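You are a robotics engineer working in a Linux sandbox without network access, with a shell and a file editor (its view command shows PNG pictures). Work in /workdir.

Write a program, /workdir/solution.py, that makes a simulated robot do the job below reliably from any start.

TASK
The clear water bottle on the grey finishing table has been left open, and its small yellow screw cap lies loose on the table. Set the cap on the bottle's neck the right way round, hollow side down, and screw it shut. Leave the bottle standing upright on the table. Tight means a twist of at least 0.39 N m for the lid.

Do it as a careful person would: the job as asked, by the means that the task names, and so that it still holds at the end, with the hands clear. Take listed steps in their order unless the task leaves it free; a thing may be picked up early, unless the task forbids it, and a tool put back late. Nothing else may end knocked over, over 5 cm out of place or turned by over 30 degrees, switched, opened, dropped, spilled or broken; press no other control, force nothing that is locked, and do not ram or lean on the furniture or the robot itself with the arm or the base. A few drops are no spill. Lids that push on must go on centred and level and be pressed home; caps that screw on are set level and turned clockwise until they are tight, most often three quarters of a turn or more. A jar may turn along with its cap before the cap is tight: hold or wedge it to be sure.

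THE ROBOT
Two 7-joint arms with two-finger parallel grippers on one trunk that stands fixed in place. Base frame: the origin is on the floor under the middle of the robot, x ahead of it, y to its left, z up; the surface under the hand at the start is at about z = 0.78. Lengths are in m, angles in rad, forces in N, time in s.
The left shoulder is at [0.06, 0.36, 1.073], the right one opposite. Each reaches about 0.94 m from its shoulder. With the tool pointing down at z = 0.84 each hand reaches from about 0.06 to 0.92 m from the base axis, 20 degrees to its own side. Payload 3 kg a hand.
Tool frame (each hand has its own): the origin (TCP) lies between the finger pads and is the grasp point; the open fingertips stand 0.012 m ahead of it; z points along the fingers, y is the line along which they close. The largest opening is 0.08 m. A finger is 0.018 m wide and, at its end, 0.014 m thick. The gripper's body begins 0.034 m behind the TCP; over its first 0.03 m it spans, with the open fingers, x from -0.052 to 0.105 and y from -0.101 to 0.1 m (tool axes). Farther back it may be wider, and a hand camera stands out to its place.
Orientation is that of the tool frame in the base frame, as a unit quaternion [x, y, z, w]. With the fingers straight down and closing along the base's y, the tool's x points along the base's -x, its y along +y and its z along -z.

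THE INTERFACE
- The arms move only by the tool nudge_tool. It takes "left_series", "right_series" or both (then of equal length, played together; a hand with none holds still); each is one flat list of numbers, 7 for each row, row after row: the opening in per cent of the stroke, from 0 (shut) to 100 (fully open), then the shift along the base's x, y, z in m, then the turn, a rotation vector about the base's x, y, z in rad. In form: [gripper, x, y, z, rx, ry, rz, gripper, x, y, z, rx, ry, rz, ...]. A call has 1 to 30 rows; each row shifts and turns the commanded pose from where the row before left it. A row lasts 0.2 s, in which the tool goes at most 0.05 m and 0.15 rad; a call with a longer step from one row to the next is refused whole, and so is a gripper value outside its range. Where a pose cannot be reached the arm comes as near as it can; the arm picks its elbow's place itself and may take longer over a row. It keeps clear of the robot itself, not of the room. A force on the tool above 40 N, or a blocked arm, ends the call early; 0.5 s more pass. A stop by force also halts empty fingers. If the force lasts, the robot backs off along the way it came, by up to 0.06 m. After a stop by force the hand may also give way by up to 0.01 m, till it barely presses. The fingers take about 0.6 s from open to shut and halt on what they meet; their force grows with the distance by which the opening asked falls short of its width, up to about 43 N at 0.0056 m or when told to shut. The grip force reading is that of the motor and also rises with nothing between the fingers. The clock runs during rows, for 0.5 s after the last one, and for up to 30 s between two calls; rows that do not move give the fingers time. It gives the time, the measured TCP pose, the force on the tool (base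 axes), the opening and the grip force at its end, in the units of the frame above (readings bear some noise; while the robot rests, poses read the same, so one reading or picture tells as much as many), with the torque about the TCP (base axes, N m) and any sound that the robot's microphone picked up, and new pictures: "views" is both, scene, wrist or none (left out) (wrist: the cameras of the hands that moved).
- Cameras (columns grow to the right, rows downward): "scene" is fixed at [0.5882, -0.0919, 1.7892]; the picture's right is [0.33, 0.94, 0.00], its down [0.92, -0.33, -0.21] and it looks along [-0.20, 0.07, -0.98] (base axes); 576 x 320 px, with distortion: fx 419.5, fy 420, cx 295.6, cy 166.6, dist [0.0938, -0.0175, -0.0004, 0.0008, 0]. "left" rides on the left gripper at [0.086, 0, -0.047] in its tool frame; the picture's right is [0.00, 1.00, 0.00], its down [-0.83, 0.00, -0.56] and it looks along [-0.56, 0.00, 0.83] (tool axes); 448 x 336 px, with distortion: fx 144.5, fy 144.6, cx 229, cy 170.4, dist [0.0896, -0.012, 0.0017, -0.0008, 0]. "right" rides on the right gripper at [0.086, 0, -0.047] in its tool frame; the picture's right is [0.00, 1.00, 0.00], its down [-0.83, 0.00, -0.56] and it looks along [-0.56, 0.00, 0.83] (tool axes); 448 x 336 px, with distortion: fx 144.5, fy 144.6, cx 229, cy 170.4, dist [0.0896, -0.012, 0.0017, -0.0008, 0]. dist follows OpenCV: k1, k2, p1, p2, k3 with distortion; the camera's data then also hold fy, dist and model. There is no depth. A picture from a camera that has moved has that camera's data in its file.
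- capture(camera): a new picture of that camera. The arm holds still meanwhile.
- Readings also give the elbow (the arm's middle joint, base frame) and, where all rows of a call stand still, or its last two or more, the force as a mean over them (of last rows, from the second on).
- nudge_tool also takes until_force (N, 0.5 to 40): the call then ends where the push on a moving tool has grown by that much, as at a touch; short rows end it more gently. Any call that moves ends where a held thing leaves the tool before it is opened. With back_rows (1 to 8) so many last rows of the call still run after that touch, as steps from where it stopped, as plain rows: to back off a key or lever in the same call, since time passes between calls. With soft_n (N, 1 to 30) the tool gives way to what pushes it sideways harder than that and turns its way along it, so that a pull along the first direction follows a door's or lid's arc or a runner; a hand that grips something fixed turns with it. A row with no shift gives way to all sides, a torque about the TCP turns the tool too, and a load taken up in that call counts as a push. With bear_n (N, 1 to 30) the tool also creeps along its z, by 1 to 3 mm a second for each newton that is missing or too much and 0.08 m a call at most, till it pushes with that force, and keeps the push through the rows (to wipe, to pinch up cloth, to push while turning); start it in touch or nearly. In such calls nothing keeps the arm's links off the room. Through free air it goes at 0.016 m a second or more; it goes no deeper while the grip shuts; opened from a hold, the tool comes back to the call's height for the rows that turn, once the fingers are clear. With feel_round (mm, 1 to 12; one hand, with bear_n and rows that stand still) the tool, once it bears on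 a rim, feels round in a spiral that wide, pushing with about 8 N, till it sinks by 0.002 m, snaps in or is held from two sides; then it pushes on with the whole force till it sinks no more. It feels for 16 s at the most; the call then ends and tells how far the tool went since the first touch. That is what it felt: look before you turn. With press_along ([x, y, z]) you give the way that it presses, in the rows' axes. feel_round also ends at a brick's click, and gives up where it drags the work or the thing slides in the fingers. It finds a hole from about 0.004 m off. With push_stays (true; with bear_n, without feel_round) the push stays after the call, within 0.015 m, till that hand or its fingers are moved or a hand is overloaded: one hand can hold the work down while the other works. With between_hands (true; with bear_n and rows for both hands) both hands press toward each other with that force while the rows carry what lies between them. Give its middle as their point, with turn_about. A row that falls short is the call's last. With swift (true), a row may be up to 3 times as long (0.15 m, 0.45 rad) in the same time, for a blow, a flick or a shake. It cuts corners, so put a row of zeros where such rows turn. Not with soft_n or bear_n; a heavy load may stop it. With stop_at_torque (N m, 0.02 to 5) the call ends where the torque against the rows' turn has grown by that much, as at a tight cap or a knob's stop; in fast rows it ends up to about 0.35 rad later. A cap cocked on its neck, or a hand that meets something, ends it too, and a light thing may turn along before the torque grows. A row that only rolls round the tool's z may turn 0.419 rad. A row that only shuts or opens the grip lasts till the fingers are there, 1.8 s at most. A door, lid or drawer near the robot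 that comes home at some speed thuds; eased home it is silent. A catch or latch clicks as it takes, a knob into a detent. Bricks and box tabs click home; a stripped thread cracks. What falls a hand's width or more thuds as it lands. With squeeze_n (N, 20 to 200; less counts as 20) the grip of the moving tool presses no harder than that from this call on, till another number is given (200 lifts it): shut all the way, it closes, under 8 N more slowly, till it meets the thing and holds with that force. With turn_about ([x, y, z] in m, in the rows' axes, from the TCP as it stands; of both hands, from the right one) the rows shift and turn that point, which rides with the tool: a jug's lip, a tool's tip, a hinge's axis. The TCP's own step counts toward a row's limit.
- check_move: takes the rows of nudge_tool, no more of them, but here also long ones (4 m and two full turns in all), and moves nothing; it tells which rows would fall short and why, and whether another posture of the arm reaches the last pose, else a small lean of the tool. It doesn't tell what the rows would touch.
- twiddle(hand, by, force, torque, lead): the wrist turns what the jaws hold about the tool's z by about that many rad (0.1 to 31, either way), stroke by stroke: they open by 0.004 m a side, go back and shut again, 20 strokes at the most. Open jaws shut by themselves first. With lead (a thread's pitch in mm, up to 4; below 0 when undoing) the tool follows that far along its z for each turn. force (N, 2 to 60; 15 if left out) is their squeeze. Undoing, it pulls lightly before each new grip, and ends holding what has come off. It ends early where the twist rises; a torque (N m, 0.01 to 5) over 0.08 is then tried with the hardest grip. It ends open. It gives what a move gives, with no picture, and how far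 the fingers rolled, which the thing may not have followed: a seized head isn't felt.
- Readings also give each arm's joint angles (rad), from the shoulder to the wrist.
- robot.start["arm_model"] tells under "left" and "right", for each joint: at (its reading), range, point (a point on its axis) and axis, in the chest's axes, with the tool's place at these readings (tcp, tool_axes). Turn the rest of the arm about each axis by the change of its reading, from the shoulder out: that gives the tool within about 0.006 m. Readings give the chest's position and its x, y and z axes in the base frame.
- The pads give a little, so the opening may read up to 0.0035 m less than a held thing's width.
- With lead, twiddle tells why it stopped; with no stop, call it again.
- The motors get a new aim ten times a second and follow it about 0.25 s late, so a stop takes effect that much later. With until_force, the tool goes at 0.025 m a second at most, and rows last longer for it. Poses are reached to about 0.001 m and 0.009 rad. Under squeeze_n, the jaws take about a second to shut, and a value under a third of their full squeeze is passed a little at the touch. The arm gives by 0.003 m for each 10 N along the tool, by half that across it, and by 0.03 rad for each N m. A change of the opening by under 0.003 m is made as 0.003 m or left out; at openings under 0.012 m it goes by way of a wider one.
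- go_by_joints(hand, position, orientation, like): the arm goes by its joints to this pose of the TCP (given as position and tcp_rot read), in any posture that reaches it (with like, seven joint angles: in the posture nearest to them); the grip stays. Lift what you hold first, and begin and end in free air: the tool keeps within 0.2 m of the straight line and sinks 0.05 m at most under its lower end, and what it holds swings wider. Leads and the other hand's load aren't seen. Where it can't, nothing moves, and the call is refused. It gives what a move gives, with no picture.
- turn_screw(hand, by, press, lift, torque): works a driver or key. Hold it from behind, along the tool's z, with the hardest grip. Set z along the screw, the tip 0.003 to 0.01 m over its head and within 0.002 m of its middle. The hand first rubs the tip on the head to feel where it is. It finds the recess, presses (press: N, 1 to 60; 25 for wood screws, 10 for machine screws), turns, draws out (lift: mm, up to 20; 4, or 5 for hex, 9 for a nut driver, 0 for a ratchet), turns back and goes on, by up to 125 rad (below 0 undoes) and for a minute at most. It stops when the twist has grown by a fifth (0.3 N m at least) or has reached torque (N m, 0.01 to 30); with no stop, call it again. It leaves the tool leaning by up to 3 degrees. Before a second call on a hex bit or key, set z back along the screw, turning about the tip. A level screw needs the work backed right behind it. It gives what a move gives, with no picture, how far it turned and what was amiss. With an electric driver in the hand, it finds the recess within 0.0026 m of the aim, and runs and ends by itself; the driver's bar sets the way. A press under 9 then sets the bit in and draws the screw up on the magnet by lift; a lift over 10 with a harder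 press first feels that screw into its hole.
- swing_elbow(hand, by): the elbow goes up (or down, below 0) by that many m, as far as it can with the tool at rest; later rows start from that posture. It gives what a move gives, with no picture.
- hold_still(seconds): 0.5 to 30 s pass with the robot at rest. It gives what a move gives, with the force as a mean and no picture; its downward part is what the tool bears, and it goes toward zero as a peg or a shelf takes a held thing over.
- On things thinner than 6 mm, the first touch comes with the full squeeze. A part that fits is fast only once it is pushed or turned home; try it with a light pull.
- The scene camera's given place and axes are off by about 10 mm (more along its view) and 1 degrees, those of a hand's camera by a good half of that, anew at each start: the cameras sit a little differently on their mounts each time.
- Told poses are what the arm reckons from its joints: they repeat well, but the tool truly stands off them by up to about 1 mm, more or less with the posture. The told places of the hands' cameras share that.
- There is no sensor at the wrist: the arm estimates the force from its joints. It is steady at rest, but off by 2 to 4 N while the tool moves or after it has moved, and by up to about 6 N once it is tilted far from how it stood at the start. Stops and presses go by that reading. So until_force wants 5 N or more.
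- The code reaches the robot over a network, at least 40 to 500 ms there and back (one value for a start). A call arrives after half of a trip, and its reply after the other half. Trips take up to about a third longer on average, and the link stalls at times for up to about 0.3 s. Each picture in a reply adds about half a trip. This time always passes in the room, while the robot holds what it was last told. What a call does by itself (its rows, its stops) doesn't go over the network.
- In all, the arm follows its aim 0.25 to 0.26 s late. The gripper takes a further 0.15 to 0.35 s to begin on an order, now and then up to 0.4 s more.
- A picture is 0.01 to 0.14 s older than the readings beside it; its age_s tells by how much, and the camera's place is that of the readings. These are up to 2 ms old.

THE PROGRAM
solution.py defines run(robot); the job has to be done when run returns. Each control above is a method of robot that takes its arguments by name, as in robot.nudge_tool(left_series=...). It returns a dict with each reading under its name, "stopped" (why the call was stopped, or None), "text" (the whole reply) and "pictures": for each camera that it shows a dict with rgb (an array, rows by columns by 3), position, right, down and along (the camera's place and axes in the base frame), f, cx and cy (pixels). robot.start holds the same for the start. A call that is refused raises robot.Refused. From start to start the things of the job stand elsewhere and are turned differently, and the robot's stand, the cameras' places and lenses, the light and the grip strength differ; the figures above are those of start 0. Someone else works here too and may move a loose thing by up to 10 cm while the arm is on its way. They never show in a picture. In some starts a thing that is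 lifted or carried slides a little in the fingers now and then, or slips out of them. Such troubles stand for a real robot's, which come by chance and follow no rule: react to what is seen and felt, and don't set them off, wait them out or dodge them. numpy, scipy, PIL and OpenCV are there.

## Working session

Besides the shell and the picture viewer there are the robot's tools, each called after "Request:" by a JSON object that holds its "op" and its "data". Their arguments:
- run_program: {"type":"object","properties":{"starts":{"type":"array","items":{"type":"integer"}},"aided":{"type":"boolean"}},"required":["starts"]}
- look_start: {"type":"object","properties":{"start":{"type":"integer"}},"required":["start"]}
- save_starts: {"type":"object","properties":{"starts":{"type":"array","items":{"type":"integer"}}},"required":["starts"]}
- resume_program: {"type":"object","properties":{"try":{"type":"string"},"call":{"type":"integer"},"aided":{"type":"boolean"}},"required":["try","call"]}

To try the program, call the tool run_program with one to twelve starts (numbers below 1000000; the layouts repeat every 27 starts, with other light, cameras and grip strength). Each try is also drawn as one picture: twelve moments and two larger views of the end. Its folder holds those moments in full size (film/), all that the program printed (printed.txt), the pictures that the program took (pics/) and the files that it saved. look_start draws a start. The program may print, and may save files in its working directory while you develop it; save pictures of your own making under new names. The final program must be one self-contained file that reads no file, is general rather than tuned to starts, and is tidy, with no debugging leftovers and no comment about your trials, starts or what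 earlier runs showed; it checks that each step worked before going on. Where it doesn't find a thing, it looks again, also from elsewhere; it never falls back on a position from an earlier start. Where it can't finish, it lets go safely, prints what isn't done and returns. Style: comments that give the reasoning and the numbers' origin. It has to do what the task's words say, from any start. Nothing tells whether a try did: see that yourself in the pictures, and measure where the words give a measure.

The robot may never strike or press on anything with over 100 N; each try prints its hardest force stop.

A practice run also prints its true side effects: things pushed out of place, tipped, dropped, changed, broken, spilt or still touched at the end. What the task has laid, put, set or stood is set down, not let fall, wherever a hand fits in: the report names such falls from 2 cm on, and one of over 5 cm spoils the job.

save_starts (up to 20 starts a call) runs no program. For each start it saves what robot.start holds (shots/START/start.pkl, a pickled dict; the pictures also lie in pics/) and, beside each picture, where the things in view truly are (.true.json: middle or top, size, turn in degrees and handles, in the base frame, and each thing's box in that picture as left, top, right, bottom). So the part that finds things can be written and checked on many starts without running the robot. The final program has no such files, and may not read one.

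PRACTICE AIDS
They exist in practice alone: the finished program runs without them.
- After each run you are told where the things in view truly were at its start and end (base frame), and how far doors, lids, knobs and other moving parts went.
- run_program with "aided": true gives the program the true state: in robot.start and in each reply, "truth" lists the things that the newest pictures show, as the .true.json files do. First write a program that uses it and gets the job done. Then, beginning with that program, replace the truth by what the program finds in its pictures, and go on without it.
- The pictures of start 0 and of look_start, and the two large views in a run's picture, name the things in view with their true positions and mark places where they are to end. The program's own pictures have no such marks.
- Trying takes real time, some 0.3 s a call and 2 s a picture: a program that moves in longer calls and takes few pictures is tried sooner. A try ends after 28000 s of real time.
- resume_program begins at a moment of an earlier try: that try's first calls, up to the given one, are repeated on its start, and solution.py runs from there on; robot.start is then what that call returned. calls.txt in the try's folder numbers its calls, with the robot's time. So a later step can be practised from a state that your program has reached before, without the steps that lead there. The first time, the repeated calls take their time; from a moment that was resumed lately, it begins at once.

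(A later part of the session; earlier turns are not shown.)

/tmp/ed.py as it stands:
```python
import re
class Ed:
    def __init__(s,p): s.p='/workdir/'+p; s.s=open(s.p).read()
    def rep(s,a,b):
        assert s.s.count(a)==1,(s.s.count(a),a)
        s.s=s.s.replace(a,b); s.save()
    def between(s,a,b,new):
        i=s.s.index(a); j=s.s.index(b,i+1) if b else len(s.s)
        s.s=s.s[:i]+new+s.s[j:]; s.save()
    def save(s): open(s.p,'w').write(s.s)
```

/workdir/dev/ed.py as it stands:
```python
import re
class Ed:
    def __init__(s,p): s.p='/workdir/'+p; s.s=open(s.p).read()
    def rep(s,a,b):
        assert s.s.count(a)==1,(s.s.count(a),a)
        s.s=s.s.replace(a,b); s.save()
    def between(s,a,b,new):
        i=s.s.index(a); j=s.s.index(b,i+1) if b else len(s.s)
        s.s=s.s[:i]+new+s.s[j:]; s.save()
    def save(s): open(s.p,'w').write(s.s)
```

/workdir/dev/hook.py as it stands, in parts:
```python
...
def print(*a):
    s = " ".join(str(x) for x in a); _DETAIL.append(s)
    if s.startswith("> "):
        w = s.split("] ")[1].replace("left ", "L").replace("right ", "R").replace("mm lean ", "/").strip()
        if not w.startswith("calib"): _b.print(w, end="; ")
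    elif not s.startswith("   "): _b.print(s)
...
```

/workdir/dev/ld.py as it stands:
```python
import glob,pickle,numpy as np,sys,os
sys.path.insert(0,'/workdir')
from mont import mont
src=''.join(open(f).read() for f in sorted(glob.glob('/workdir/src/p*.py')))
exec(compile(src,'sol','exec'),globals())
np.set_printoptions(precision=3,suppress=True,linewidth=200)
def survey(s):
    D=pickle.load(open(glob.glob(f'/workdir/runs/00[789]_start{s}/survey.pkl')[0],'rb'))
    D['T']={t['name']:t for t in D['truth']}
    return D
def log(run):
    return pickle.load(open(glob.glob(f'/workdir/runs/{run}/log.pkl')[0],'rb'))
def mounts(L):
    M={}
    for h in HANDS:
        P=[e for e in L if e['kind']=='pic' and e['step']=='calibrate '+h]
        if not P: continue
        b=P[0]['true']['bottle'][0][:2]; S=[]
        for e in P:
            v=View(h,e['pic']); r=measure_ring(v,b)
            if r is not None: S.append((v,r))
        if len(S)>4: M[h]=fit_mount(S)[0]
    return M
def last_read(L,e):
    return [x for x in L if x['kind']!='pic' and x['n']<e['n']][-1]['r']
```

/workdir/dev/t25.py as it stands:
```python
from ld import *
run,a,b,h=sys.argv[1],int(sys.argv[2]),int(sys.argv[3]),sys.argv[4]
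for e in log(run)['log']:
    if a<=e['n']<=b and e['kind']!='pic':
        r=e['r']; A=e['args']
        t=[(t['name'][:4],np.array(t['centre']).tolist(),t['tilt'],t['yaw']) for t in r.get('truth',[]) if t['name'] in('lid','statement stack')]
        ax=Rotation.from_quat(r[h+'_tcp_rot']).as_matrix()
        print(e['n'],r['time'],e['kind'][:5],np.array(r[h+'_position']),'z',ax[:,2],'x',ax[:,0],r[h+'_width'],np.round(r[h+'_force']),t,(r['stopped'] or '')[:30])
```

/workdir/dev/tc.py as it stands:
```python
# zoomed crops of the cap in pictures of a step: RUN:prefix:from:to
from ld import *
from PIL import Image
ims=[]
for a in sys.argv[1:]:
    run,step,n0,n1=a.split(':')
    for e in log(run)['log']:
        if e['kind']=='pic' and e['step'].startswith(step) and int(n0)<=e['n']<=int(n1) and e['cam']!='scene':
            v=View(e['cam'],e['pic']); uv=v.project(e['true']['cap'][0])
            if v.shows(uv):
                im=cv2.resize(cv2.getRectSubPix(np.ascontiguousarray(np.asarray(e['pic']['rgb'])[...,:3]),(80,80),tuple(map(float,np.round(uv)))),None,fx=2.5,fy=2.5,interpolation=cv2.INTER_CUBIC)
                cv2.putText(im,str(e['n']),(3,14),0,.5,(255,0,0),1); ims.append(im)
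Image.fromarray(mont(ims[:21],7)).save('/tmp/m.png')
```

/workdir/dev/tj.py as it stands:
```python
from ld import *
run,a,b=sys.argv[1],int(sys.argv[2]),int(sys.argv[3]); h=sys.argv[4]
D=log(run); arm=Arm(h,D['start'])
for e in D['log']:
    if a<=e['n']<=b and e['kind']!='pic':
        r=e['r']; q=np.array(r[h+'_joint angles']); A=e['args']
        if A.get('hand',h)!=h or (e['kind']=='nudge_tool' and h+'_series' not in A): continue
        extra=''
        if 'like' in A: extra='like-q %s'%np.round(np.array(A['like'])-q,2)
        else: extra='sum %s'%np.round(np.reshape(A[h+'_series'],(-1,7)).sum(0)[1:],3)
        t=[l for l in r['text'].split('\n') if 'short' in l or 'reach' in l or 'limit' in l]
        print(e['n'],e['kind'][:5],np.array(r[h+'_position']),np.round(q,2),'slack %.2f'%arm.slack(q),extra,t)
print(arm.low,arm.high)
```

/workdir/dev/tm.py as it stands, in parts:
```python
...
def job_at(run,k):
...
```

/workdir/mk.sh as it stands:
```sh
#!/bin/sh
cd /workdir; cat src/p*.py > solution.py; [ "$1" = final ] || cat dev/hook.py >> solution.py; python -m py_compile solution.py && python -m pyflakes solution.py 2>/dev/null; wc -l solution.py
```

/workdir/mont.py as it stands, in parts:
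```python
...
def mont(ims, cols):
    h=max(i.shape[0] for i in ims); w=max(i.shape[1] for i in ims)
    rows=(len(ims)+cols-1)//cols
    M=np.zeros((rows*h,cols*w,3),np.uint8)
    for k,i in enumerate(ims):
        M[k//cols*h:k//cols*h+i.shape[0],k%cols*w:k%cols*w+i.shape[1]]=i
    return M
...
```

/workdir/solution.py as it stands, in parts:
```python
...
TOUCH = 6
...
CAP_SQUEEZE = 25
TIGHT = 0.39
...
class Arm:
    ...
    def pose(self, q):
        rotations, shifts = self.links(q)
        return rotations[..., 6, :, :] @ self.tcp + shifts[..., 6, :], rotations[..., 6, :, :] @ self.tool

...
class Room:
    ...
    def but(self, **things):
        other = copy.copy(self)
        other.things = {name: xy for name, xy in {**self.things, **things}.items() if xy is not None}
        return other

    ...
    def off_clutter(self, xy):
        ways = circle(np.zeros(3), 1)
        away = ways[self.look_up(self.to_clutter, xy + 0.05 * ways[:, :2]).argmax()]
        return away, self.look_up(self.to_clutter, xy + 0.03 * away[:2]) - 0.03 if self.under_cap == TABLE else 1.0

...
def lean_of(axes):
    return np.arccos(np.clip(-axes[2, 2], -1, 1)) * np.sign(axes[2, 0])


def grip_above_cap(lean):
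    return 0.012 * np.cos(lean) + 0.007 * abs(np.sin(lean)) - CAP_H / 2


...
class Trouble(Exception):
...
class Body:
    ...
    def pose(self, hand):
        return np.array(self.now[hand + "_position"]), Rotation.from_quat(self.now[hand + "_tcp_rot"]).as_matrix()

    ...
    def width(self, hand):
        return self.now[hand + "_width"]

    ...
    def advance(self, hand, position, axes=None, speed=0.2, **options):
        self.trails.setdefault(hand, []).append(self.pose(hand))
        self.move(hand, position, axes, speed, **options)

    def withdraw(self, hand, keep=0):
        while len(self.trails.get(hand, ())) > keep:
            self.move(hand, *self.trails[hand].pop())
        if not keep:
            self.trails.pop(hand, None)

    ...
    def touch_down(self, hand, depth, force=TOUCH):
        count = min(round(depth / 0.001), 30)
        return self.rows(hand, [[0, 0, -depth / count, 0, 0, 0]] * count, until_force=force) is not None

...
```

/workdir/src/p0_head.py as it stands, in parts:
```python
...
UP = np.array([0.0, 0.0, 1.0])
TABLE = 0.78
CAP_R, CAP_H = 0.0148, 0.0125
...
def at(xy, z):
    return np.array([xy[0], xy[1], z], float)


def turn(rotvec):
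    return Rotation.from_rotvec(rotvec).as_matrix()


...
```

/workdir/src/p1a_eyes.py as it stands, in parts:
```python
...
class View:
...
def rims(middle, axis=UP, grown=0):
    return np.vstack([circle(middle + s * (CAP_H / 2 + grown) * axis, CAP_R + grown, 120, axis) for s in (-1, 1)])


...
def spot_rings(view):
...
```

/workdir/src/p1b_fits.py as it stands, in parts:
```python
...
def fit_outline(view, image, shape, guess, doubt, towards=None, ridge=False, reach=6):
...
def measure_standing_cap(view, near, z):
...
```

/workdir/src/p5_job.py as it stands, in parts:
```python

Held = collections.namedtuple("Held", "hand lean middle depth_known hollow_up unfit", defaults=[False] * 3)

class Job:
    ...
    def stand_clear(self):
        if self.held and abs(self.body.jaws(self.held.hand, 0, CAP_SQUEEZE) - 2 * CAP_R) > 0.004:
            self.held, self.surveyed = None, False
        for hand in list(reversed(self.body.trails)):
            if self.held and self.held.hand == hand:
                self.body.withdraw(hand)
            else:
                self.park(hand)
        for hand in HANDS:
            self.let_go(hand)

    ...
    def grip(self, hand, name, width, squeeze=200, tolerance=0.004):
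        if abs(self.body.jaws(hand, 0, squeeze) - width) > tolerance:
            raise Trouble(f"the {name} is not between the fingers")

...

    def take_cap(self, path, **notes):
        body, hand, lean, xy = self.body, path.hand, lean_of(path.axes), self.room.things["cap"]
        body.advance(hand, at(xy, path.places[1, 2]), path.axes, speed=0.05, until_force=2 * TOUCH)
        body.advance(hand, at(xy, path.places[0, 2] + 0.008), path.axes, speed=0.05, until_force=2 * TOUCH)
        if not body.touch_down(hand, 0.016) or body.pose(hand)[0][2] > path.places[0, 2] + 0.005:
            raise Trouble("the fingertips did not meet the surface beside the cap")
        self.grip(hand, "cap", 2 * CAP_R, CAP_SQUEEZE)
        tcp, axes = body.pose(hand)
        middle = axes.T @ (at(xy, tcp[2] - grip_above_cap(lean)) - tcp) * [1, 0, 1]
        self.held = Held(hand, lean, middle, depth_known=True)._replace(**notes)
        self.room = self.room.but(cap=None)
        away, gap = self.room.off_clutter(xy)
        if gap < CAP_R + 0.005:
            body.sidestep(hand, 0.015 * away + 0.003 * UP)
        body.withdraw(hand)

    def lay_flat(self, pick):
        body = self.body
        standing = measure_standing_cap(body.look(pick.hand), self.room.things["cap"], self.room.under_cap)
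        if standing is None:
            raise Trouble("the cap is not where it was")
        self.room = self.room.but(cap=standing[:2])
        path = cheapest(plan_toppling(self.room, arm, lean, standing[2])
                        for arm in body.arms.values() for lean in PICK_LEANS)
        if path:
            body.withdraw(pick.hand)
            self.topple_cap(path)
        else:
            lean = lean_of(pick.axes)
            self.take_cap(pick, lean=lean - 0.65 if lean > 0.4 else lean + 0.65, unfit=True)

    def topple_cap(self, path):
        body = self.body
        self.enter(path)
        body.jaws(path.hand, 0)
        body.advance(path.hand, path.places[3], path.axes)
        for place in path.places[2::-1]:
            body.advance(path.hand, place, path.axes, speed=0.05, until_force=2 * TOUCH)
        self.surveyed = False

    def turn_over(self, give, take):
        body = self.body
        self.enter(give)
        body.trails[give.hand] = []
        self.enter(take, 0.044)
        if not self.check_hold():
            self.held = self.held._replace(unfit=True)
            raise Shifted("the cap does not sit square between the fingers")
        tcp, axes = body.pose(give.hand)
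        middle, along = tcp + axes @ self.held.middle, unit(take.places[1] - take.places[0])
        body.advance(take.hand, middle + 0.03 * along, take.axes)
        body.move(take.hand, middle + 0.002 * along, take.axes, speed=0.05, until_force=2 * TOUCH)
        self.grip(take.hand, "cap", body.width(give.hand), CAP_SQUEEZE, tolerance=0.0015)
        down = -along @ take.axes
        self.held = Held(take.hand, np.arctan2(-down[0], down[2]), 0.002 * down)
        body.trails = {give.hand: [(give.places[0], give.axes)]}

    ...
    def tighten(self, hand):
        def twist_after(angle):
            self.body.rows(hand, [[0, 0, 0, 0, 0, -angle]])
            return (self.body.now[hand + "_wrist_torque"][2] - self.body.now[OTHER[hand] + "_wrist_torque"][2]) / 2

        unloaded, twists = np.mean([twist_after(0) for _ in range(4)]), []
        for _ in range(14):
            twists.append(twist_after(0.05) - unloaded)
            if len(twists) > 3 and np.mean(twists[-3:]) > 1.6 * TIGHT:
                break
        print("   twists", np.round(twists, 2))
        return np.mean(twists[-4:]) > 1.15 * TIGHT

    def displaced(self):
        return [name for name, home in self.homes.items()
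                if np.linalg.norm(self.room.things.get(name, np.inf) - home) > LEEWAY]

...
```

```bash
cd /workdir/dev && grep -h "twists" ../runs/02[1-6]*/detail.txt; cut -c1-170 ../runs/026_start136/detail.txt | head -50; OMP_NUM_THREADS=1 python tc.py 023_start129:pick:0:400 026_start136:pick:0:220
```

```text
   twists [0.41 0.45 0.68 0.7  0.74]
   twists [0.55 0.66 0.72 0.78]
   twists [0.5  0.55 0.65 0.64 0.55 0.65 0.65 0.64]
   twists [0.35 0.48 0.54 0.62 0.77]
   twists [0.46 0.55 0.55 0.6  0.65 0.71]
   twists [0.5  0.63 0.71 0.8 ]
   twists [0.44 0.47 0.64 0.68 0.7 ]
   twists [0.42 0.5  0.46 0.54 0.49 0.5  0.48 0.49 0.48 0.47 0.47 0.34 0.3  0.27]
   twists [0.63 0.61 0.7  0.64]
   twists [0.46 0.52 0.44 0.45 0.52 0.65 0.67 0.72]
   twists [0.34 0.4  0.44 0.54 0.6  0.55 0.51 0.46 0.33 0.3  0.38 0.49 0.62 0.67]
   twists [0.29 0.4  0.5  0.51 0.57 0.49 0.35 0.38 0.47 0.54 0.55 0.58 0.7  0.68]
> [0 t=0] survey 
> [11 t=132] calibrate left 36mm lean 20
   mount n=8 [ 4.8  2.4  4.  -2.9  9.9 -6.5] miss 0.22px [0.8 0. ]
> [34 t=161] calibrate right 45mm lean 0
   mount n=8 [ 4.8  3.3 -4.5  1.9  3.6  0.8] miss 0.21px [0.6 0.9]
> [56 t=189] pick_cap left 21mm lean 25
   glance {'bottle': array([ 0.684, -0.131]), 'cap': array([0.899, 0.202]), 'flask': array([ 0.602, -0.058])}
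   measure_ring #66 None  None
   measure_ring #66 None  None
   measure_flask #66 [ 0.6052 -0.0583] err [ 0.2 -0.3]mm (1.6, 0.44)
   measure_cap #68 None  (0.5, 0.35)
   measure_cap #68 None  (0.5, 0.35)
Trouble: the left hand was stopped: stopped in row 15 (left hand): the force on the tool changed by as much as was asked; the commanded pose now lies on the row's line, a
> [77 t=230] survey 
saw cap [0.8995 0.2011] 0.78 true (array([0.891, 0.196, 0.796]), 90)
> [88 t=240] pick_cap left 22mm lean 50
   glance -
   measure_cap #97 None  (0.3, 0.25)
   measure_cap #97 None  (0.3, 0.25)
Trouble: the left hand was stopped: stopped in row 3 (left hand): the force on the tool changed by as much as was asked; the commanded pose now lies on the row's line, as
> [107 t=276] survey 
saw cap [0.8985 0.2038] 0.78 true (array([0.891, 0.196, 0.796]), 90)
> [120 t=289] pick_cap left 22mm lean 50
   glance -
   measure_cap #127 None  (0.4, 0.25)
   measure_cap #127 None  (0.4, 0.25)
   touch #131 True [0.8907 0.1949 0.798 ] model 784.9
Trouble: the cap is not between the fingers.
> [140 t=328] survey 
saw cap [0.8995 0.2036] 0.78 true (array([0.892, 0.197, 0.796]), 90)
> [151 t=338] pick_cap left 21mm lean 25
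   glance -
   measure_cap #162 None  (0.6, 0.27)
   measure_cap #162 None  (0.6, 0.27)
Trouble: the left hand was stopped: stopped in row 3 (left hand): the force on the tool changed by as much as was asked; the commanded pose now lies on the row's line, as
> [173 t=382] survey 
saw cap [0.9003 0.2023] 0.78 true (array([0.892, 0.197, 0.796]), 90)
> [184 t=394] pick_cap left 21mm lean 35
   glance -
   measure_cap #194 None  (0.7, 0.23)
   measure_cap #194 None  (0.7, 0.23)
Trouble: the left hand was stopped: stopped in row 2 (left hand): the force on the tool changed by as much as was asked; the commanded pose now lies on the row's line, as
> [205 t=433] survey 
saw cap [0.9001 0.2045] 0.78 true (array([0.892, 0.197, 0.796]), 90)
> [218 t=446] pick_cap left 21mm lean 50
   glance -
   measure_cap #225 None  (0.6, 0.21)
   measure_cap #225 None  (0.6, 0.21)
   touch #229 True [0.892  0.1973 0.7949] model 781.8
Trouble: the cap is not between the fingers.
```

View /tmp/m.png

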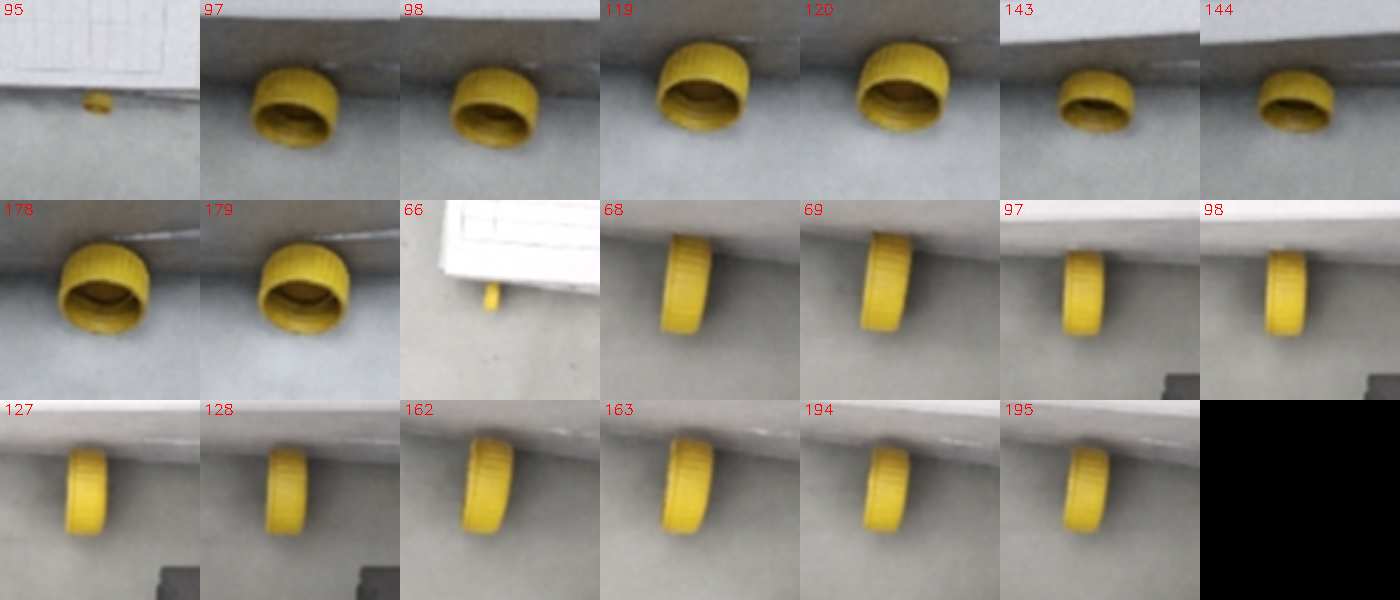

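```bash
cd /workdir && python - <<'E'
import sys; sys.path.insert(0,'dev')
from ed import Ed
Ed('src/p1b_fits.py').between("def measure_standing_cap","def measure_flask",'''def measure_standing_cap(view, near, z):
    def shape(v):
        height = CAP_R * np.cos(v[3]) + CAP_H / 2 * abs(np.sin(v[3]))
        return rims(at(v, z + height), turn(v[2] * UP) @ [np.cos(v[3]), 0, np.sin(v[3])], v[4])

    fit = max((fit_outline(view, 100 * view.yellow / view.level, shape, [*near, yaw, 0, 0],
                           [0.01, 0.01, 0.3, 0.1, 0.0005], reach=16)
               for yaw in np.radians(range(0, 180, 30))), key=lambda fit: fit.support)
    view.fit = fit
    return fit.values[:3] if fit.support > 0.75 and abs(fit.values[3]) < 0.8 and abs(fit.values[4]) < 0.0015 else None


''')
E
cd dev; cat > t29.py <<'E'
from ld import *
for run in sys.argv[1:]:
    for e in log(run)['log']:
        if e['kind']=='pic' and e['step'].startswith('pick') and e['pic']['position'][2]<1.0:
            v=View(e['cam'],e['pic']); c,t,yaw=e['true']['cap']
            r=measure_standing_cap(v,c[:2]+[.004,.008],TABLE); print(run,e['n'],c,t,yaw,r is not None,np.round(v.fit.values*[1,1,57.3,57.3,1e3],3),round(v.fit.support,2))
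E
OMP_NUM_THREADS=1 python t29.py 023_start129 026_start136 022_start125 020_start125 016_start82 | awk 'NR%2'; OMP_NUM_THREADS=1 python t25.py 026_start136 66 72 left | cut -c1-200;  OMP_NUM_THREADS=1 python t25.py 026_start136 96 102 left | cut -c1-200; OMP_NUM_THREADS=1 python tj.py 026_start136 66 72 left
```

```text
023_start129 97 [0.677 0.037 0.797] 108 -6.0 True [  0.676   0.033  81.769 -17.216  -0.239] 1.0
023_start129 119 [0.677 0.037 0.797] 108 -6.0 True [  0.678   0.04   80.593 -16.194  -0.17 ] 1.0
023_start129 143 [0.677 0.037 0.797] 108 -6.0 True [  0.676   0.036  80.315 -18.377  -0.397] 1.0
023_start129 178 [0.677 0.037 0.797] 108 -6.0 True [  0.679   0.039  81.106 -16.323  -0.156] 1.0
026_start136 68 [0.891 0.196 0.796] 90 137.0 True [ 0.898  0.198 46.889  6.107 -0.109] 0.98
026_start136 97 [0.891 0.196 0.796] 90 137.0 True [ 0.897  0.199 46.243 -2.793 -0.021] 1.0
026_start136 127 [0.891 0.196 0.796] 90 137.0 True [ 0.897  0.199 47.56   6.513 -0.173] 1.0
026_start136 162 [0.892 0.197 0.796] 90 137.0 True [ 0.898  0.199 46.83  -2.571 -0.025] 0.98
026_start136 194 [0.892 0.197 0.796] 90 137.0 True [ 0.898  0.2   47.365  4.657 -0.204] 0.96
026_start136 225 [0.892 0.197 0.796] 90 137.0 True [ 0.898  0.2   47.808  6.215 -0.122] 1.0
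026_start136 257 [0.892 0.197 0.796] 90 139.0 True [ 0.899  0.2   48.85   4.918 -0.113] 1.0
026_start136 291 [0.892 0.199 0.796] 90 138.0 True [ 0.899  0.202 48.12   5.25  -0.197] 0.96
022_start125 88 [0.747 0.103 0.796] 90 33.0 True [  0.746   0.104 -55.707   5.82    0.217] 0.98
022_start125 126 [0.76  0.077 0.786] 0 57.0 True [ 0.754  0.067 45.966  1.277 -0.789] 0.88
020_start125 141 [0.747 0.103 0.796] 90 33.0 True [  0.746   0.105 -56.31    3.57    0.191] 0.98
020_start125 199 [0.747 0.103 0.796] 90 33.0 True [  0.746   0.104 124.795  -7.564   0.319] 1.0
016_start82 63 [0.735 0.153 0.786] 0 -133.0 True [  0.737   0.149 162.382 -32.504  -0.869] 0.92
016_start82 159 [0.527 0.289 0.792] 108 -78.0 False [0.531 0.297 0.    0.    0.   ] 0.0
016_start82 272 [0.527 0.289 0.792] 108 -78.0 False [0.531 0.297 0.    0.    0.   ] 0.0
67 212.7 nudge [0.834 0.251 0.854] z [ 0.343 -0.248 -0.906] x [ 0.737 -0.528  0.423] 0.0559 [ 1. -0.  1.] [('lid', [0.891, 0.196, 0.796], 90, 137.0), ('stat', [0.978, 0.048, 0.825], 0, -129.0), ('stat
70 217.9 nudge [0.89  0.198 0.816] z [ 0.343 -0.248 -0.906] x [ 0.737 -0.528  0.423] 0.0559 [-1.  0.  0.] [('lid', [0.891, 0.196, 0.796], 90, 137.0), ('stat', [0.979, 0.048, 0.825], 0, -129.0), ('stat
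71 219.3 nudge [0.833 0.25  0.853] z [ 0.344 -0.245 -0.906] x [ 0.738 -0.527  0.422] 0.0559 [-1. -0.  1.] [('lid', [0.891, 0.196, 0.796], 90, 137.0), ('stat', [0.979, 0.048, 0.825], 0, -129.0), ('stat
72 222.0 nudge [0.834 0.251 1.11 ] z [ 0.343 -0.248 -0.906] x [ 0.737 -0.528  0.423] 0.0559 [ 0. -0.  0.] [('lid', [0.891, 0.196, 0.796], 90, 137.0), ('stat', [0.979, 0.048, 0.825], 0, -129.0), ('stat
96 260.2 nudge [0.867 0.228 0.841] z [ 0.581 -0.499 -0.643] x [ 0.488 -0.419  0.766] 0.0559 [-0.  1.  3.] [('lid', [0.891, 0.196, 0.796], 90, 137.0), ('stat', [0.979, 0.048, 0.825], 0, -129.0), ('stat
99 263.5 nudge [0.892 0.198 0.815] z [ 0.587 -0.494 -0.642] x [ 0.487 -0.418  0.767] 0.0559 [-4.  4.  4.] [('lid', [0.891, 0.196, 0.796], 90, 137.0), ('stat', [0.979, 0.048, 0.795], 0, -133.0), ('stat
100 264.8 nudge [0.892 0.197 0.812] z [ 0.582 -0.499 -0.642] x [ 0.488 -0.417  0.767] 0.0559 [-0.  0.  2.] [('lid', [0.891, 0.196, 0.796], 90, 137.0), ('stat', [0.979, 0.048, 0.795], 0, -133.0), ('sta
101 265.6 nudge [0.892 0.196 0.814] z [ 0.583 -0.498 -0.642] x [ 0.488 -0.418  0.767] 0.0559 [-0. -0.  1.] [('lid', [0.891, 0.196, 0.796], 90, 137.0), ('stat', [0.979, 0.048, 0.795], 0, -133.0), ('sta
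102 266.7 nudge [0.867 0.228 0.842] z [ 0.58  -0.497 -0.646] x [ 0.487 -0.424  0.763] 0.0559 [ 0. -1.  0.] [('lid', [0.891, 0.196, 0.796], 90, 137.0), ('stat', [0.98, 0.046, 0.825], 0, -130.0), ('stat
67 nudge [0.834 0.251 0.854] [-0.56  1.14  0.9   1.44 -0.91  0.61 -3.24] slack 0.40 sum [ 0.    -0.    -0.255 -0.    -0.    -0.   ] []
70 nudge [0.89  0.198 0.816] [-0.28  1.38  0.86  0.96 -0.86  0.72 -3.35] slack 0.30 sum [ 0.058 -0.055 -0.04   0.001 -0.001  0.002] []
71 nudge [0.833 0.25  0.853] [-0.55  1.13  0.88  1.44 -0.9   0.59 -3.25] slack 0.40 sum [-0.057  0.052  0.039  0.     0.     0.   ] []
72 nudge [0.834 0.251 1.11 ] [-0.63  0.86  1.14  1.3  -0.68  1.01 -3.34] slack 0.31 sum [0.001 0.001 0.257 0.    0.    0.   ] []
[-2.862 -1.728 -2.862  0.105 -2.862 -0.576 -3.648] [2.862 1.728 2.862 3.037 2.862 3.124 2.077]
```

```bash
cd /workdir && python - <<'E'
import sys; sys.path.insert(0,'dev')
from ed import Ed
e=Ed('src/p5_job.py')
e.between("    def take_cap","    def lay_flat",'''    def take_cap(self, path, tolerance=0.004, **notes):
        body, hand, lean, xy = self.body, path.hand, lean_of(path.axes), self.room.things["cap"]
        place, (away, gap) = at(xy, path.places[0, 2]), self.room.off_clutter(xy)
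        aside = 0.015 * away * (gap < CAP_R + 0.005)
        for offset in aside + 0.02 * UP, aside + 0.008 * UP, 0.007 * UP:
            body.advance(hand, place + offset, path.axes, speed=0.05, until_force=2 * TOUCH)
        if not body.touch_down(hand, 0.015) or body.pose(hand)[0][2] > place[2] + 0.005:
            raise Trouble("the fingertips did not meet the surface beside the cap")
        self.grip(hand, "cap", 2 * CAP_R, CAP_SQUEEZE, tolerance)
        tcp, axes = body.pose(hand)
        middle = axes.T @ (at(xy, tcp[2] - grip_above_cap(lean)) - tcp) * [1, 0, 1]
        self.held = Held(hand, body.width(hand), lean, middle, depth_known=True)._replace(**notes)
        self.room = self.room.but(cap=None)
        body.withdraw(hand)

''')
e.rep('"hand lean middle depth_known','"hand width lean middle depth_known')
e.rep("CAP_SQUEEZE) - 2 * CAP_R) > 0.004","CAP_SQUEEZE) - self.held.width) > 0.004")
e.rep("Held(take.hand, np.arctan2","Held(take.hand, body.width(take.hand), np.arctan2")
e.rep("self.take_cap(pick, lean=","self.take_cap(pick, tolerance=0.022, lean=")
e.rep('''        self.surveyed = False

    def turn_over''','''        raise Trouble("the cap stood on its side")

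    def turn_over''')
e.between("        unloaded, twists =","    def displaced",'''        unloaded, twists = np.mean([twist_after(0) for _ in range(4)]), []
        for _ in range(14):
            twists.append(twist_after(0.05) - unloaded)
            if len(twists) > 3 and np.mean(twists[-3:]) > 1.6 * TIGHT:
                break
        print("   twists", np.round(twists, 2))
        return np.convolve(twists, np.ones(4) / 4, "valid").max() > 1.2 * TIGHT

''')
E
./mk.sh; cat dev/resume.py >> solution.py
```

```text
1579 solution.py
```

Request:
{"op": "resume_program", "data": {"try": "021_start129", "call": 82, "aided": true}}

```text
start 129: the program ran to its end; ended at 734 s after 285 calls; force stops 0; side effects: none; picture: runs/027_start129/film.png
truly, at the start (base frame, m): water bottle middle [0.763, -0.091, 0.909], turned -25.0 degrees; statement stack middle [0.681, 0.153, 0.825], turned -89.0 degrees; drink flask middle [0.354, -0.09, 0.906], turned -93.0 degrees
truly, at the end (base frame, m): water bottle middle [0.759, -0.089, 0.909], turned -25.0 degrees; lid middle [0.759, -0.089, 1.035], turned -72.0 degrees; statement stack middle [0.681, 0.154, 0.825], turned -89.0 degrees; statement stack middle [0.681, 0.154, 0.795], turned -93.0 degrees; mobile phone middle [1.04, -0.075, 0.784], turned 7.0 degrees
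survey; carry bottle R194/20; pick_cap R20/25; lay_cap R42/-12; pick_cap R56/25; turn_over R129/-73 L79/90; lay_cap L49/0; pick_cap R55/25; seat_cap R113/25; screw L45/-90 R112/20; carry bottle R194/20; Done: the bottle is screwed shut.
end: {'cap': ([0.759, -0.089, 1.035], 0)} ['stroke 257 True False', 'stroke 275 False True']
```

Request:
{"op": "resume_program", "data": {"try": "021_start136", "call": 84, "aided": true}}

```text
start 136: the program ran to its end; ended at 653 s after 346 calls; force stops 0; side effects: none; picture: runs/028_start136/film.png
truly, at the start (base frame, m): water bottle middle [0.683, -0.132, 0.909], turned 131.0 degrees; drink flask middle [0.605, -0.058, 0.906], turned -133.0 degrees
truly, at the end (base frame, m): water bottle middle [0.683, -0.131, 0.909], turned 131.0 degrees
survey; pick_cap L22/50; Trouble: the fingertips did not meet the surface beside the cap.
survey; saw cap [0.8993 0.2004] 0.78 true (array([0.891, 0.196, 0.796]), 90)
pick_cap L22/35; Trouble: the fingertips did not meet the surface beside the cap.
survey; saw cap [0.9007 0.2038] 0.78 true (array([0.891, 0.196, 0.796]), 90)
pick_cap L22/50; lay_cap L60/13; pick_cap R53/0; Trouble: the cap is elsewhere than planned.
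pick_cap R49/0; topple_cap L55/-15; Trouble: the cap stood on its side.
survey; saw cap [0.5503 0.0986] 0.78 true (array([0.551, 0.098, 0.786]), 180)
pick_cap R51/0; turn_over R36/-90 L94/-65; seat_cap L50/25; screw R35/-90 L49/20; Done: the bottle is screwed shut.
end: {'cap': ([0.683, -0.131, 1.035], 0)} ['stroke 259 True False', 'stroke 298 False True']
```

Request:
{"op": "run_program", "data": {"starts": [110,115,138,139,140,141,142,143,144,145,146,147], "aided": true}}

```text
start 110: the program ran to its end; ended at 228 s after 151 calls; force stops 0; side effects: none; picture: runs/029_start110/film.png
truly, at the start (base frame, m): water bottle middle [0.706, -0.144, 0.909], turned -81.0 degrees; drink flask middle [0.559, 0.011, 0.906], turned -179.0 degrees
truly, at the end (base frame, m): water bottle middle [0.706, -0.143, 0.909], turned -82.0 degrees
survey; pick_cap L45/35; seat_cap L82/35; screw L42/-90 R98/0; Done: the bottle is screwed shut.
end: {'cap': ([0.706, -0.143, 1.035], 0)} ['stroke 256 True False', 'stroke 280 False True']

start 115: the program ran to its end; ended at 236 s after 147 calls; force stops 0; side effects: none; picture: runs/029_start115/film.png
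truly, at the start (base frame, m): water bottle middle [0.633, -0.305, 0.909], turned 91.0 degrees; drink flask middle [0.683, 0.042, 0.906], turned 177.0 degrees
truly, at the end (base frame, m): water bottle middle [0.632, -0.306, 0.909], turned 91.0 degrees; lid middle [0.632, -0.306, 1.035], turned -44.0 degrees
survey; pick_cap R20/25; seat_cap R113/25; screw L42/-90 R117/0; Done: the bottle is screwed shut.
end: {'cap': ([0.632, -0.306, 1.035], 0)} ['stroke 263 True False', 'stroke 284 False True']

start 138: the program ran to its end; ended at 483 s after 251 calls; force stops 0; side effects: none; picture: runs/029_start138/film.png
truly, at the start (base frame, m): water bottle middle [0.674, -0.098, 0.909], turned 31.0 degrees; drink flask middle [0.553, 0.122, 0.906], turned -132.0 degrees
truly, at the end (base frame, m): water bottle middle [0.673, -0.097, 0.909], turned 29.0 degrees
survey; pick_cap L42/25; Trouble: what was held has left the fingers.
survey; saw cap [0.7462 0.2806] 0.78 true (array([0.744, 0.276, 0.796]), 90)
pick_cap L54/15; topple_cap L54/0; Trouble: the cap stood on its side.
survey; saw cap [0.7508 0.2531] 0.78 true (array([0.752, 0.252, 0.786]), 180)
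pick_cap L60/15; turn_over L55/-79 R63/90; seat_cap R100/0; screw L42/-90 R112/0; Done: the bottle is screwed shut.
end: {'cap': ([0.673, -0.097, 1.035], 0)} ['stroke 256 True False', 'stroke 296 False True']

start 139: the program ran to its end; ended at 319 s after 196 calls; force stops 0; side effects: none; picture: runs/029_start139/film.png
truly, at the start (base frame, m): water bottle middle [0.741, 0.046, 0.909], turned -168.0 degrees; drink flask middle [0.503, -0.071, 0.906], turned -87.0 degrees
truly, at the end (base frame, m): water bottle middle [0.743, 0.046, 0.909], turned -167.0 degrees
survey; pick_cap L60/0; seat_cap L114/0; screw R43/-90 L117/0; Done: the bottle is screwed shut.
end: {'cap': ([0.743, 0.046, 1.035], 0)} ['stroke 239 True False', 'stroke 269 False True']

start 140: the program ran to its end; ended at 279 s after 153 calls; force stops 0; side effects: none; picture: runs/029_start140/film.png
truly, at the start (base frame, m): water bottle middle [0.573, 0.003, 0.909], turned 98.0 degrees; drink flask middle [0.422, -0.055, 0.906], turned -96.0 degrees
truly, at the end (base frame, m): water bottle middle [0.57, 0.001, 0.909], turned 94.0 degrees
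survey; pick_cap L39/0; seat_cap L61/0; screw R43/-90 L61/0; Done: the bottle is screwed shut.
end: {'cap': ([0.57, 0.001, 1.035], 0)} ['stroke 265 True False', 'stroke 276 False True']

start 141: the program ran to its end; ended at 291 s after 177 calls; force stops 0; side effects: none; picture: runs/029_start141/film.png
truly, at the start (base frame, m): water bottle middle [0.864, 0.055, 0.909], turned 18.0 degrees; drink flask middle [0.542, 0.326, 0.906], turned -139.0 degrees
truly, at the end (base frame, m): water bottle middle [0.864, 0.052, 0.909], turned 13.0 degrees; drink flask middle [0.542, 0.326, 0.906], turned -139.0 degrees
survey; pick_cap L37/42; seat_cap L108/42; screw R32/90 L106/40; Done: the bottle is screwed shut.
end: {'cap': ([0.864, 0.052, 1.035], 0)} ['stroke 267 True False', 'stroke 277 False True']

start 142: the program ran to its end; ended at 300 s after 186 calls; force stops 0; side effects: none; picture: runs/029_start142/film.png
truly, at the start (base frame, m): water bottle middle [0.633, -0.305, 0.909], turned 91.0 degrees; drink flask middle [0.683, 0.042, 0.906], turned 177.0 degrees
truly, at the end (base frame, m): water bottle middle [0.63, -0.306, 0.909], turned 88.0 degrees; drink flask middle [0.683, 0.041, 0.906], turned 177.0 degrees; lid middle [0.63, -0.306, 1.035], turned 160.0 degrees
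survey; carry flask L136/0; pick_cap R36/35; seat_cap R110/35; screw L43/-90 R117/0; carry flask L136/0; Done: the bottle is screwed shut.
end: {'cap': ([0.63, -0.306, 1.035], 0)} ['stroke 268 True False', 'stroke 304 False True']

start 143: the program ran to its end; ended at 381 s after 206 calls; force stops 0; side effects: none; picture: runs/029_start143/film.png
truly, at the start (base frame, m): water bottle middle [0.582, 0.002, 0.909], turned -25.0 degrees; drink flask middle [0.668, 0.146, 0.906], turned -173.0 degrees
truly, at the end (base frame, m): water bottle middle [0.581, 0.002, 0.909], turned -25.0 degrees; lid middle [0.581, 0.002, 1.035], turned -73.0 degrees; drink flask middle [0.666, 0.146, 0.906], turned -174.0 degrees
survey; carry flask R44/20; pick_cap L47/15; seat_cap L83/15; screw L43/-90 R83/0; carry flask R47/20; Trouble: what was held has left the fingers.
survey; saw cap None 1.03175 true (array([0.581, 0.002, 1.035]), 0)
carry flask L47/20; Done: the bottle is screwed shut.
end: {'cap': ([0.581, 0.002, 1.035], 0)} ['stroke 253 True False', 'stroke 272 False True']

start 144: the program ran to its end; ended at 563 s after 335 calls; force stops 0; side effects: none; picture: runs/029_start144/film.png
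truly, at the start (base frame, m): water bottle middle [0.707, -0.202, 0.909], turned 118.0 degrees; drink flask middle [0.688, 0.044, 0.906], turned -176.0 degrees
truly, at the end (base frame, m): water bottle middle [0.713, -0.201, 0.909], turned 109.0 degrees; lid middle [0.713, -0.201, 1.035], turned -7.0 degrees; drink flask middle [0.669, 0.014, 0.906], turned -175.0 degrees; statement stack middle [0.965, -0.173, 0.825], turned -172.0 degrees; statement stack middle [0.965, -0.173, 0.795], turned -176.0 degrees
survey; carry flask L123/0; pick_cap L33/42; seat_cap L99/42; Trouble: what was held has left the fingers.
survey; saw cap [ 0.8341 -0.1127] 0.78 true (array([ 0.833, -0.113,  0.786]), 180)
carry bottle R95/0; Trouble: the bottle is not where it was.
survey; saw cap [ 0.8352 -0.1107] 0.78 true (array([ 0.833, -0.113,  0.786]), 180)
carry bottle R117/0; pick_cap R22/25; turn_over R52/-73 L56/79; lay_cap L38/-15; carry bottle R119/0; pick_cap L52/25; seat_cap L63/25; screw R45/-90 L83/20; carry bottle R99/0; Done: the bottle is screwed shut.
end: {'cap': ([0.713, -0.201, 1.035], 0)} ['stroke 260 True False', 'stroke 287 False True']

start 145: the program ran to its end; ended at 245 s after 154 calls; force stops 0; side effects: none; picture: runs/029_start145/film.png
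truly, at the start (base frame, m): water bottle middle [0.673, -0.13, 0.909], turned -120.0 degrees; drink flask middle [0.597, 0.095, 0.906], turned -140.0 degrees
truly, at the end (base frame, m): water bottle middle [0.671, -0.131, 0.909], turned -119.0 degrees
survey; pick_cap L45/35; seat_cap L110/35; screw L43/-90 R117/0; Done: the bottle is screwed shut.
end: {'cap': ([0.671, -0.131, 1.035], 0)} ['stroke 255 True False', 'stroke 276 False True']

start 146: the program ran to its end; ended at 408 s after 241 calls; force stops 0; side effects: none; picture: runs/029_start146/film.png
truly, at the start (base frame, m): water bottle middle [0.839, -0.155, 0.909], turned 2.0 degrees; drink flask middle [0.468, -0.202, 0.906], turned -94.0 degrees; statement stack middle [0.692, 0.144, 0.825], turned -90.0 degrees; statement stack middle [0.692, 0.144, 0.795], turned -94.0 degrees
truly, at the end (base frame, m): water bottle middle [0.837, -0.155, 0.909], turned 0.0 degrees
survey; carry bottle R162/20; Trouble: what was held has left the fingers.
survey; saw cap [0.4371 0.0708] 0.78 true (array([0.437, 0.071, 0.786]), 0)
pick_cap L54/0; seat_cap L60/0; Trouble: the bottle is not where it was.
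survey; saw cap None 0.78 true (array([0.661, 0.211, 1.193]), 0)
lay_cap L48/0; pick_cap R51/25; seat_cap R113/25; screw L43/-90 R112/20; Done: the bottle is screwed shut.
end: {'cap': ([0.837, -0.155, 1.035], 0)} ['stroke 259 True False', 'stroke 269 False True']

start 147: the program ran to its end; ended at 351 s after 189 calls; force stops 0; side effects: none; picture: runs/029_start147/film.png
truly, at the start (base frame, m): water bottle middle [0.855, -0.043, 0.909], turned 91.0 degrees; drink flask middle [0.639, 0.233, 0.906], turned -141.0 degrees
truly, at the end (base frame, m): water bottle middle [0.821, -0.041, 0.909], turned 90.0 degrees
survey; carry bottle L118/40; pick_cap L37/42; seat_cap L108/42; screw L53/-90 R54/20; Done: the bottle is screwed shut.
end: {'cap': ([0.821, -0.041, 1.035], 0)} ['stroke 252 True False', 'stroke 268 False True']
```

```bash
cd /workdir; grep -B8 "bottle is not where" runs/029_start144/detail.txt | cut -c1-170; echo; sed -n 5,36p runs/029_start146/detail.txt | cut -c1-170; grep -h twists runs/029*/detail.txt
```

```text
   ## call 94 heard: thud
Trouble: what was held has left the fingers.
   ## cap [ 0.834 -0.08   0.796] -> [ 0.833 -0.113  0.786] tilt 180 at call 95 t=147.8
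> [96 t=149] survey 
saw cap [ 0.8341 -0.1127] 0.78 true (array([ 0.833, -0.113,  0.786]), 180)
> [108 t=162] carry bottle right 95mm lean 0
   measure_ring #114 None  (15.0, 0.03)
   measure_ring #114 None  (15.0, 0.03)
Trouble: the bottle is not where it was.

   mount n=7 [ 6.4 -7.1 -5.   0.3  9.9  6.6] miss 0.17px [1.1 0.1]
> [55 t=81] carry bottle right 162mm lean 20
   measure_ring #60 [ 0.8402 -0.1544] err [1.2 0.6]mm (15.0, 1.0)
   ## call 65 nudge_tool stopped: stopped in row 1 (right hand): the held thing left the tool; the commanded pose is now the measured one
Trouble: what was held has left the fingers.
> [72 t=116] survey 
saw cap [0.4371 0.0708] 0.78 true (array([0.437, 0.071, 0.786]), 0)
> [83 t=129] pick_cap left 54mm lean 0
   glance -
   measure_cap #90 [0.4361 0.0712] err [-0.9  0.2]mm (-0.3, 0.98)
   touch #94 True [0.4359 0.0707 0.7923] model 780.3
> [100 t=163] seat_cap left 60mm lean 0
   measure_ring #104 None  None
   measure_ring #104 None  None
Trouble: the bottle is not where it was.
> [106 t=170] survey 
saw cap None 0.78 true (array([0.661, 0.211, 1.193]), 0)
> [119 t=186] lay_cap left 48mm lean 0
   ## cap [ 0.6   -0.101  0.806] -> [ 0.6   -0.1    0.787] tilt 1 at call 129 t=211.8
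   touch #129 True [ 0.6004 -0.0999  0.7927] 
> [133 t=219] pick_cap right 51mm lean 25
   glance {'bottle': array([ 0.836, -0.156]), 'flask': array([ 0.474, -0.206]), 'cap': array([ 0.6, -0.1])}
   measure_ring #140 None  None
   measure_ring #140 None  None
   measure_flask #140 [ 0.4686 -0.1994] err [0.6 2.6]mm (2.5, 0.88)
   measure_cap #142 [ 0.599  -0.0998] err [-1.   0.2]mm (-0.2, 1.0)
   touch #146 True [ 0.5988 -0.1002  0.7955] model 781.7
> [152 t=251] seat_cap right 113mm lean 25
   measure_ring #159 [ 0.8375 -0.1566] err [0.5 0.4]mm (15.2, 1.0)
   held #160 prior [-3.2  0.   6.9] fit [-0.2 -0.7  4.  -5.2  0. ] s0.96 true [-1.2 -0.3  2.1] tilt 2
   touch #163 True [ 0.845  -0.1587  1.0521] 
   touch #166 True [ 0.8358 -0.1563  1.0478] cap-bottle [0. 1.] z 1.038 tilt 0 in hand [-4.9 -0.1  8.5]
   twists [0.53 0.59 0.58 0.52 0.43 0.47 0.57 0.64 0.68]
   twists [0.17 0.26 0.42 0.46 0.52 0.62 0.64 0.73]
   twists [0.43 0.51 0.44 0.39 0.43 0.42 0.53 0.56 0.56 0.56 0.5  0.45 0.34 0.36]
   twists [-0.03 -0.05 -0.06 -0.15  0.04 -0.01  0.02 -0.06 -0.13 -0.16 -0.12 -0.11 -0.16 -0.06]
   twists [0.05 0.06 0.2  0.24 0.34 0.35 0.46 0.5  0.59 0.7  0.77]
   twists [0.64 0.75 0.79 0.83]
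   twists [0.6  0.66 0.68 0.7 ]
   twists [0.36 0.44 0.38 0.45 0.43 0.33 0.42 0.49 0.47 0.55 0.68 0.63 0.7 ]
   twists [0.44 0.52 0.52 0.55 0.56 0.67 0.65]
   twists [0.46 0.53 0.5  0.51 0.55 0.54 0.6  0.57 0.66 0.72]
   twists [0.39 0.5  0.49 0.55 0.61 0.61 0.65 0.65]
   twists [0.48 0.51 0.74 0.7 ]
   twists [0.45 0.42 0.59 0.52 0.66 0.7 ]
```

```bash
cd /workdir/dev && cat > t30.py <<'E'
from tm import *
from PIL import Image
ims=[]
for run,ns in (('029_start144',[114]),('029_start146',[104]+list(range(73,84)))):
    for e in log(run)['log']:
        if e['kind']=='pic' and e['n'] in ns:
            v=View(e['cam'],e['pic']); print(run,e['n'],e['cam'],[(np.round(a,3).tolist(),round(b,3)) for a,b in spot_rings(v)],e['true']['bottle'][0])
            ims.append(cv2.resize(np.asarray(e['pic']['rgb'])[...,:3],(448,336)))
J,G=job_at('029_start146',1); print(J.room.things)
Image.fromarray(mont(ims[:6],3)).save('/tmp/m.png')
E
OMP_NUM_THREADS=1 python t30.py; grep -B3 -A3 twists ../runs/029_start139/detail.txt | cut -c1-150
```

```text
029_start144 114 right [([0.704, -0.202], 0.063), ([0.784, -0.378], 0.044)] [ 0.707 -0.202  0.909]
029_start146 73 scene [([0.858, -0.132], 0.099), ([0.714, 0.234], 0.069)] [ 0.837 -0.157  0.909]
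029_start146 75 left [([0.408, 0.164], 0.051)] [ 0.837 -0.157  0.909]
029_start146 77 right [([0.412, -0.098], 0.054)] [ 0.837 -0.157  0.909]
029_start146 80 right [([0.534, -0.094], 0.066), ([0.848, -0.162], 0.056)] [ 0.837 -0.157  0.909]
029_start146 83 left [([0.506, 0.17], 0.065)] [ 0.837 -0.157  0.909]
029_start146 104 left [([0.82, -0.156], 0.146)] [ 0.837 -0.157  0.909]
{'bottle': array([ 0.522, -0.09 ]), 'cap': array([0.437, 0.071]), 'flask': array([ 0.474, -0.202])}
   measure_cap #127 [0.7414 0.0474] err [-0.6  1.4]mm (-0.3, 1.0)
   stroke 137 False False
   stroke 155 True False
   twists [-0.03 -0.05 -0.06 -0.15  0.04 -0.01  0.02 -0.06 -0.13 -0.16 -0.12 -0.11 -0.16 -0.06]
   stroke 195 False False
   stroke 239 True False
   twists [0.05 0.06 0.2  0.24 0.34 0.35 0.46 0.5  0.59 0.7  0.77]
   stroke 269 False True
   measure_cap #185 [0.7401 0.049 ] err [-2.9  3. ]mm (-0.6, 1.0)
Done: the bottle is screwed shut.
```

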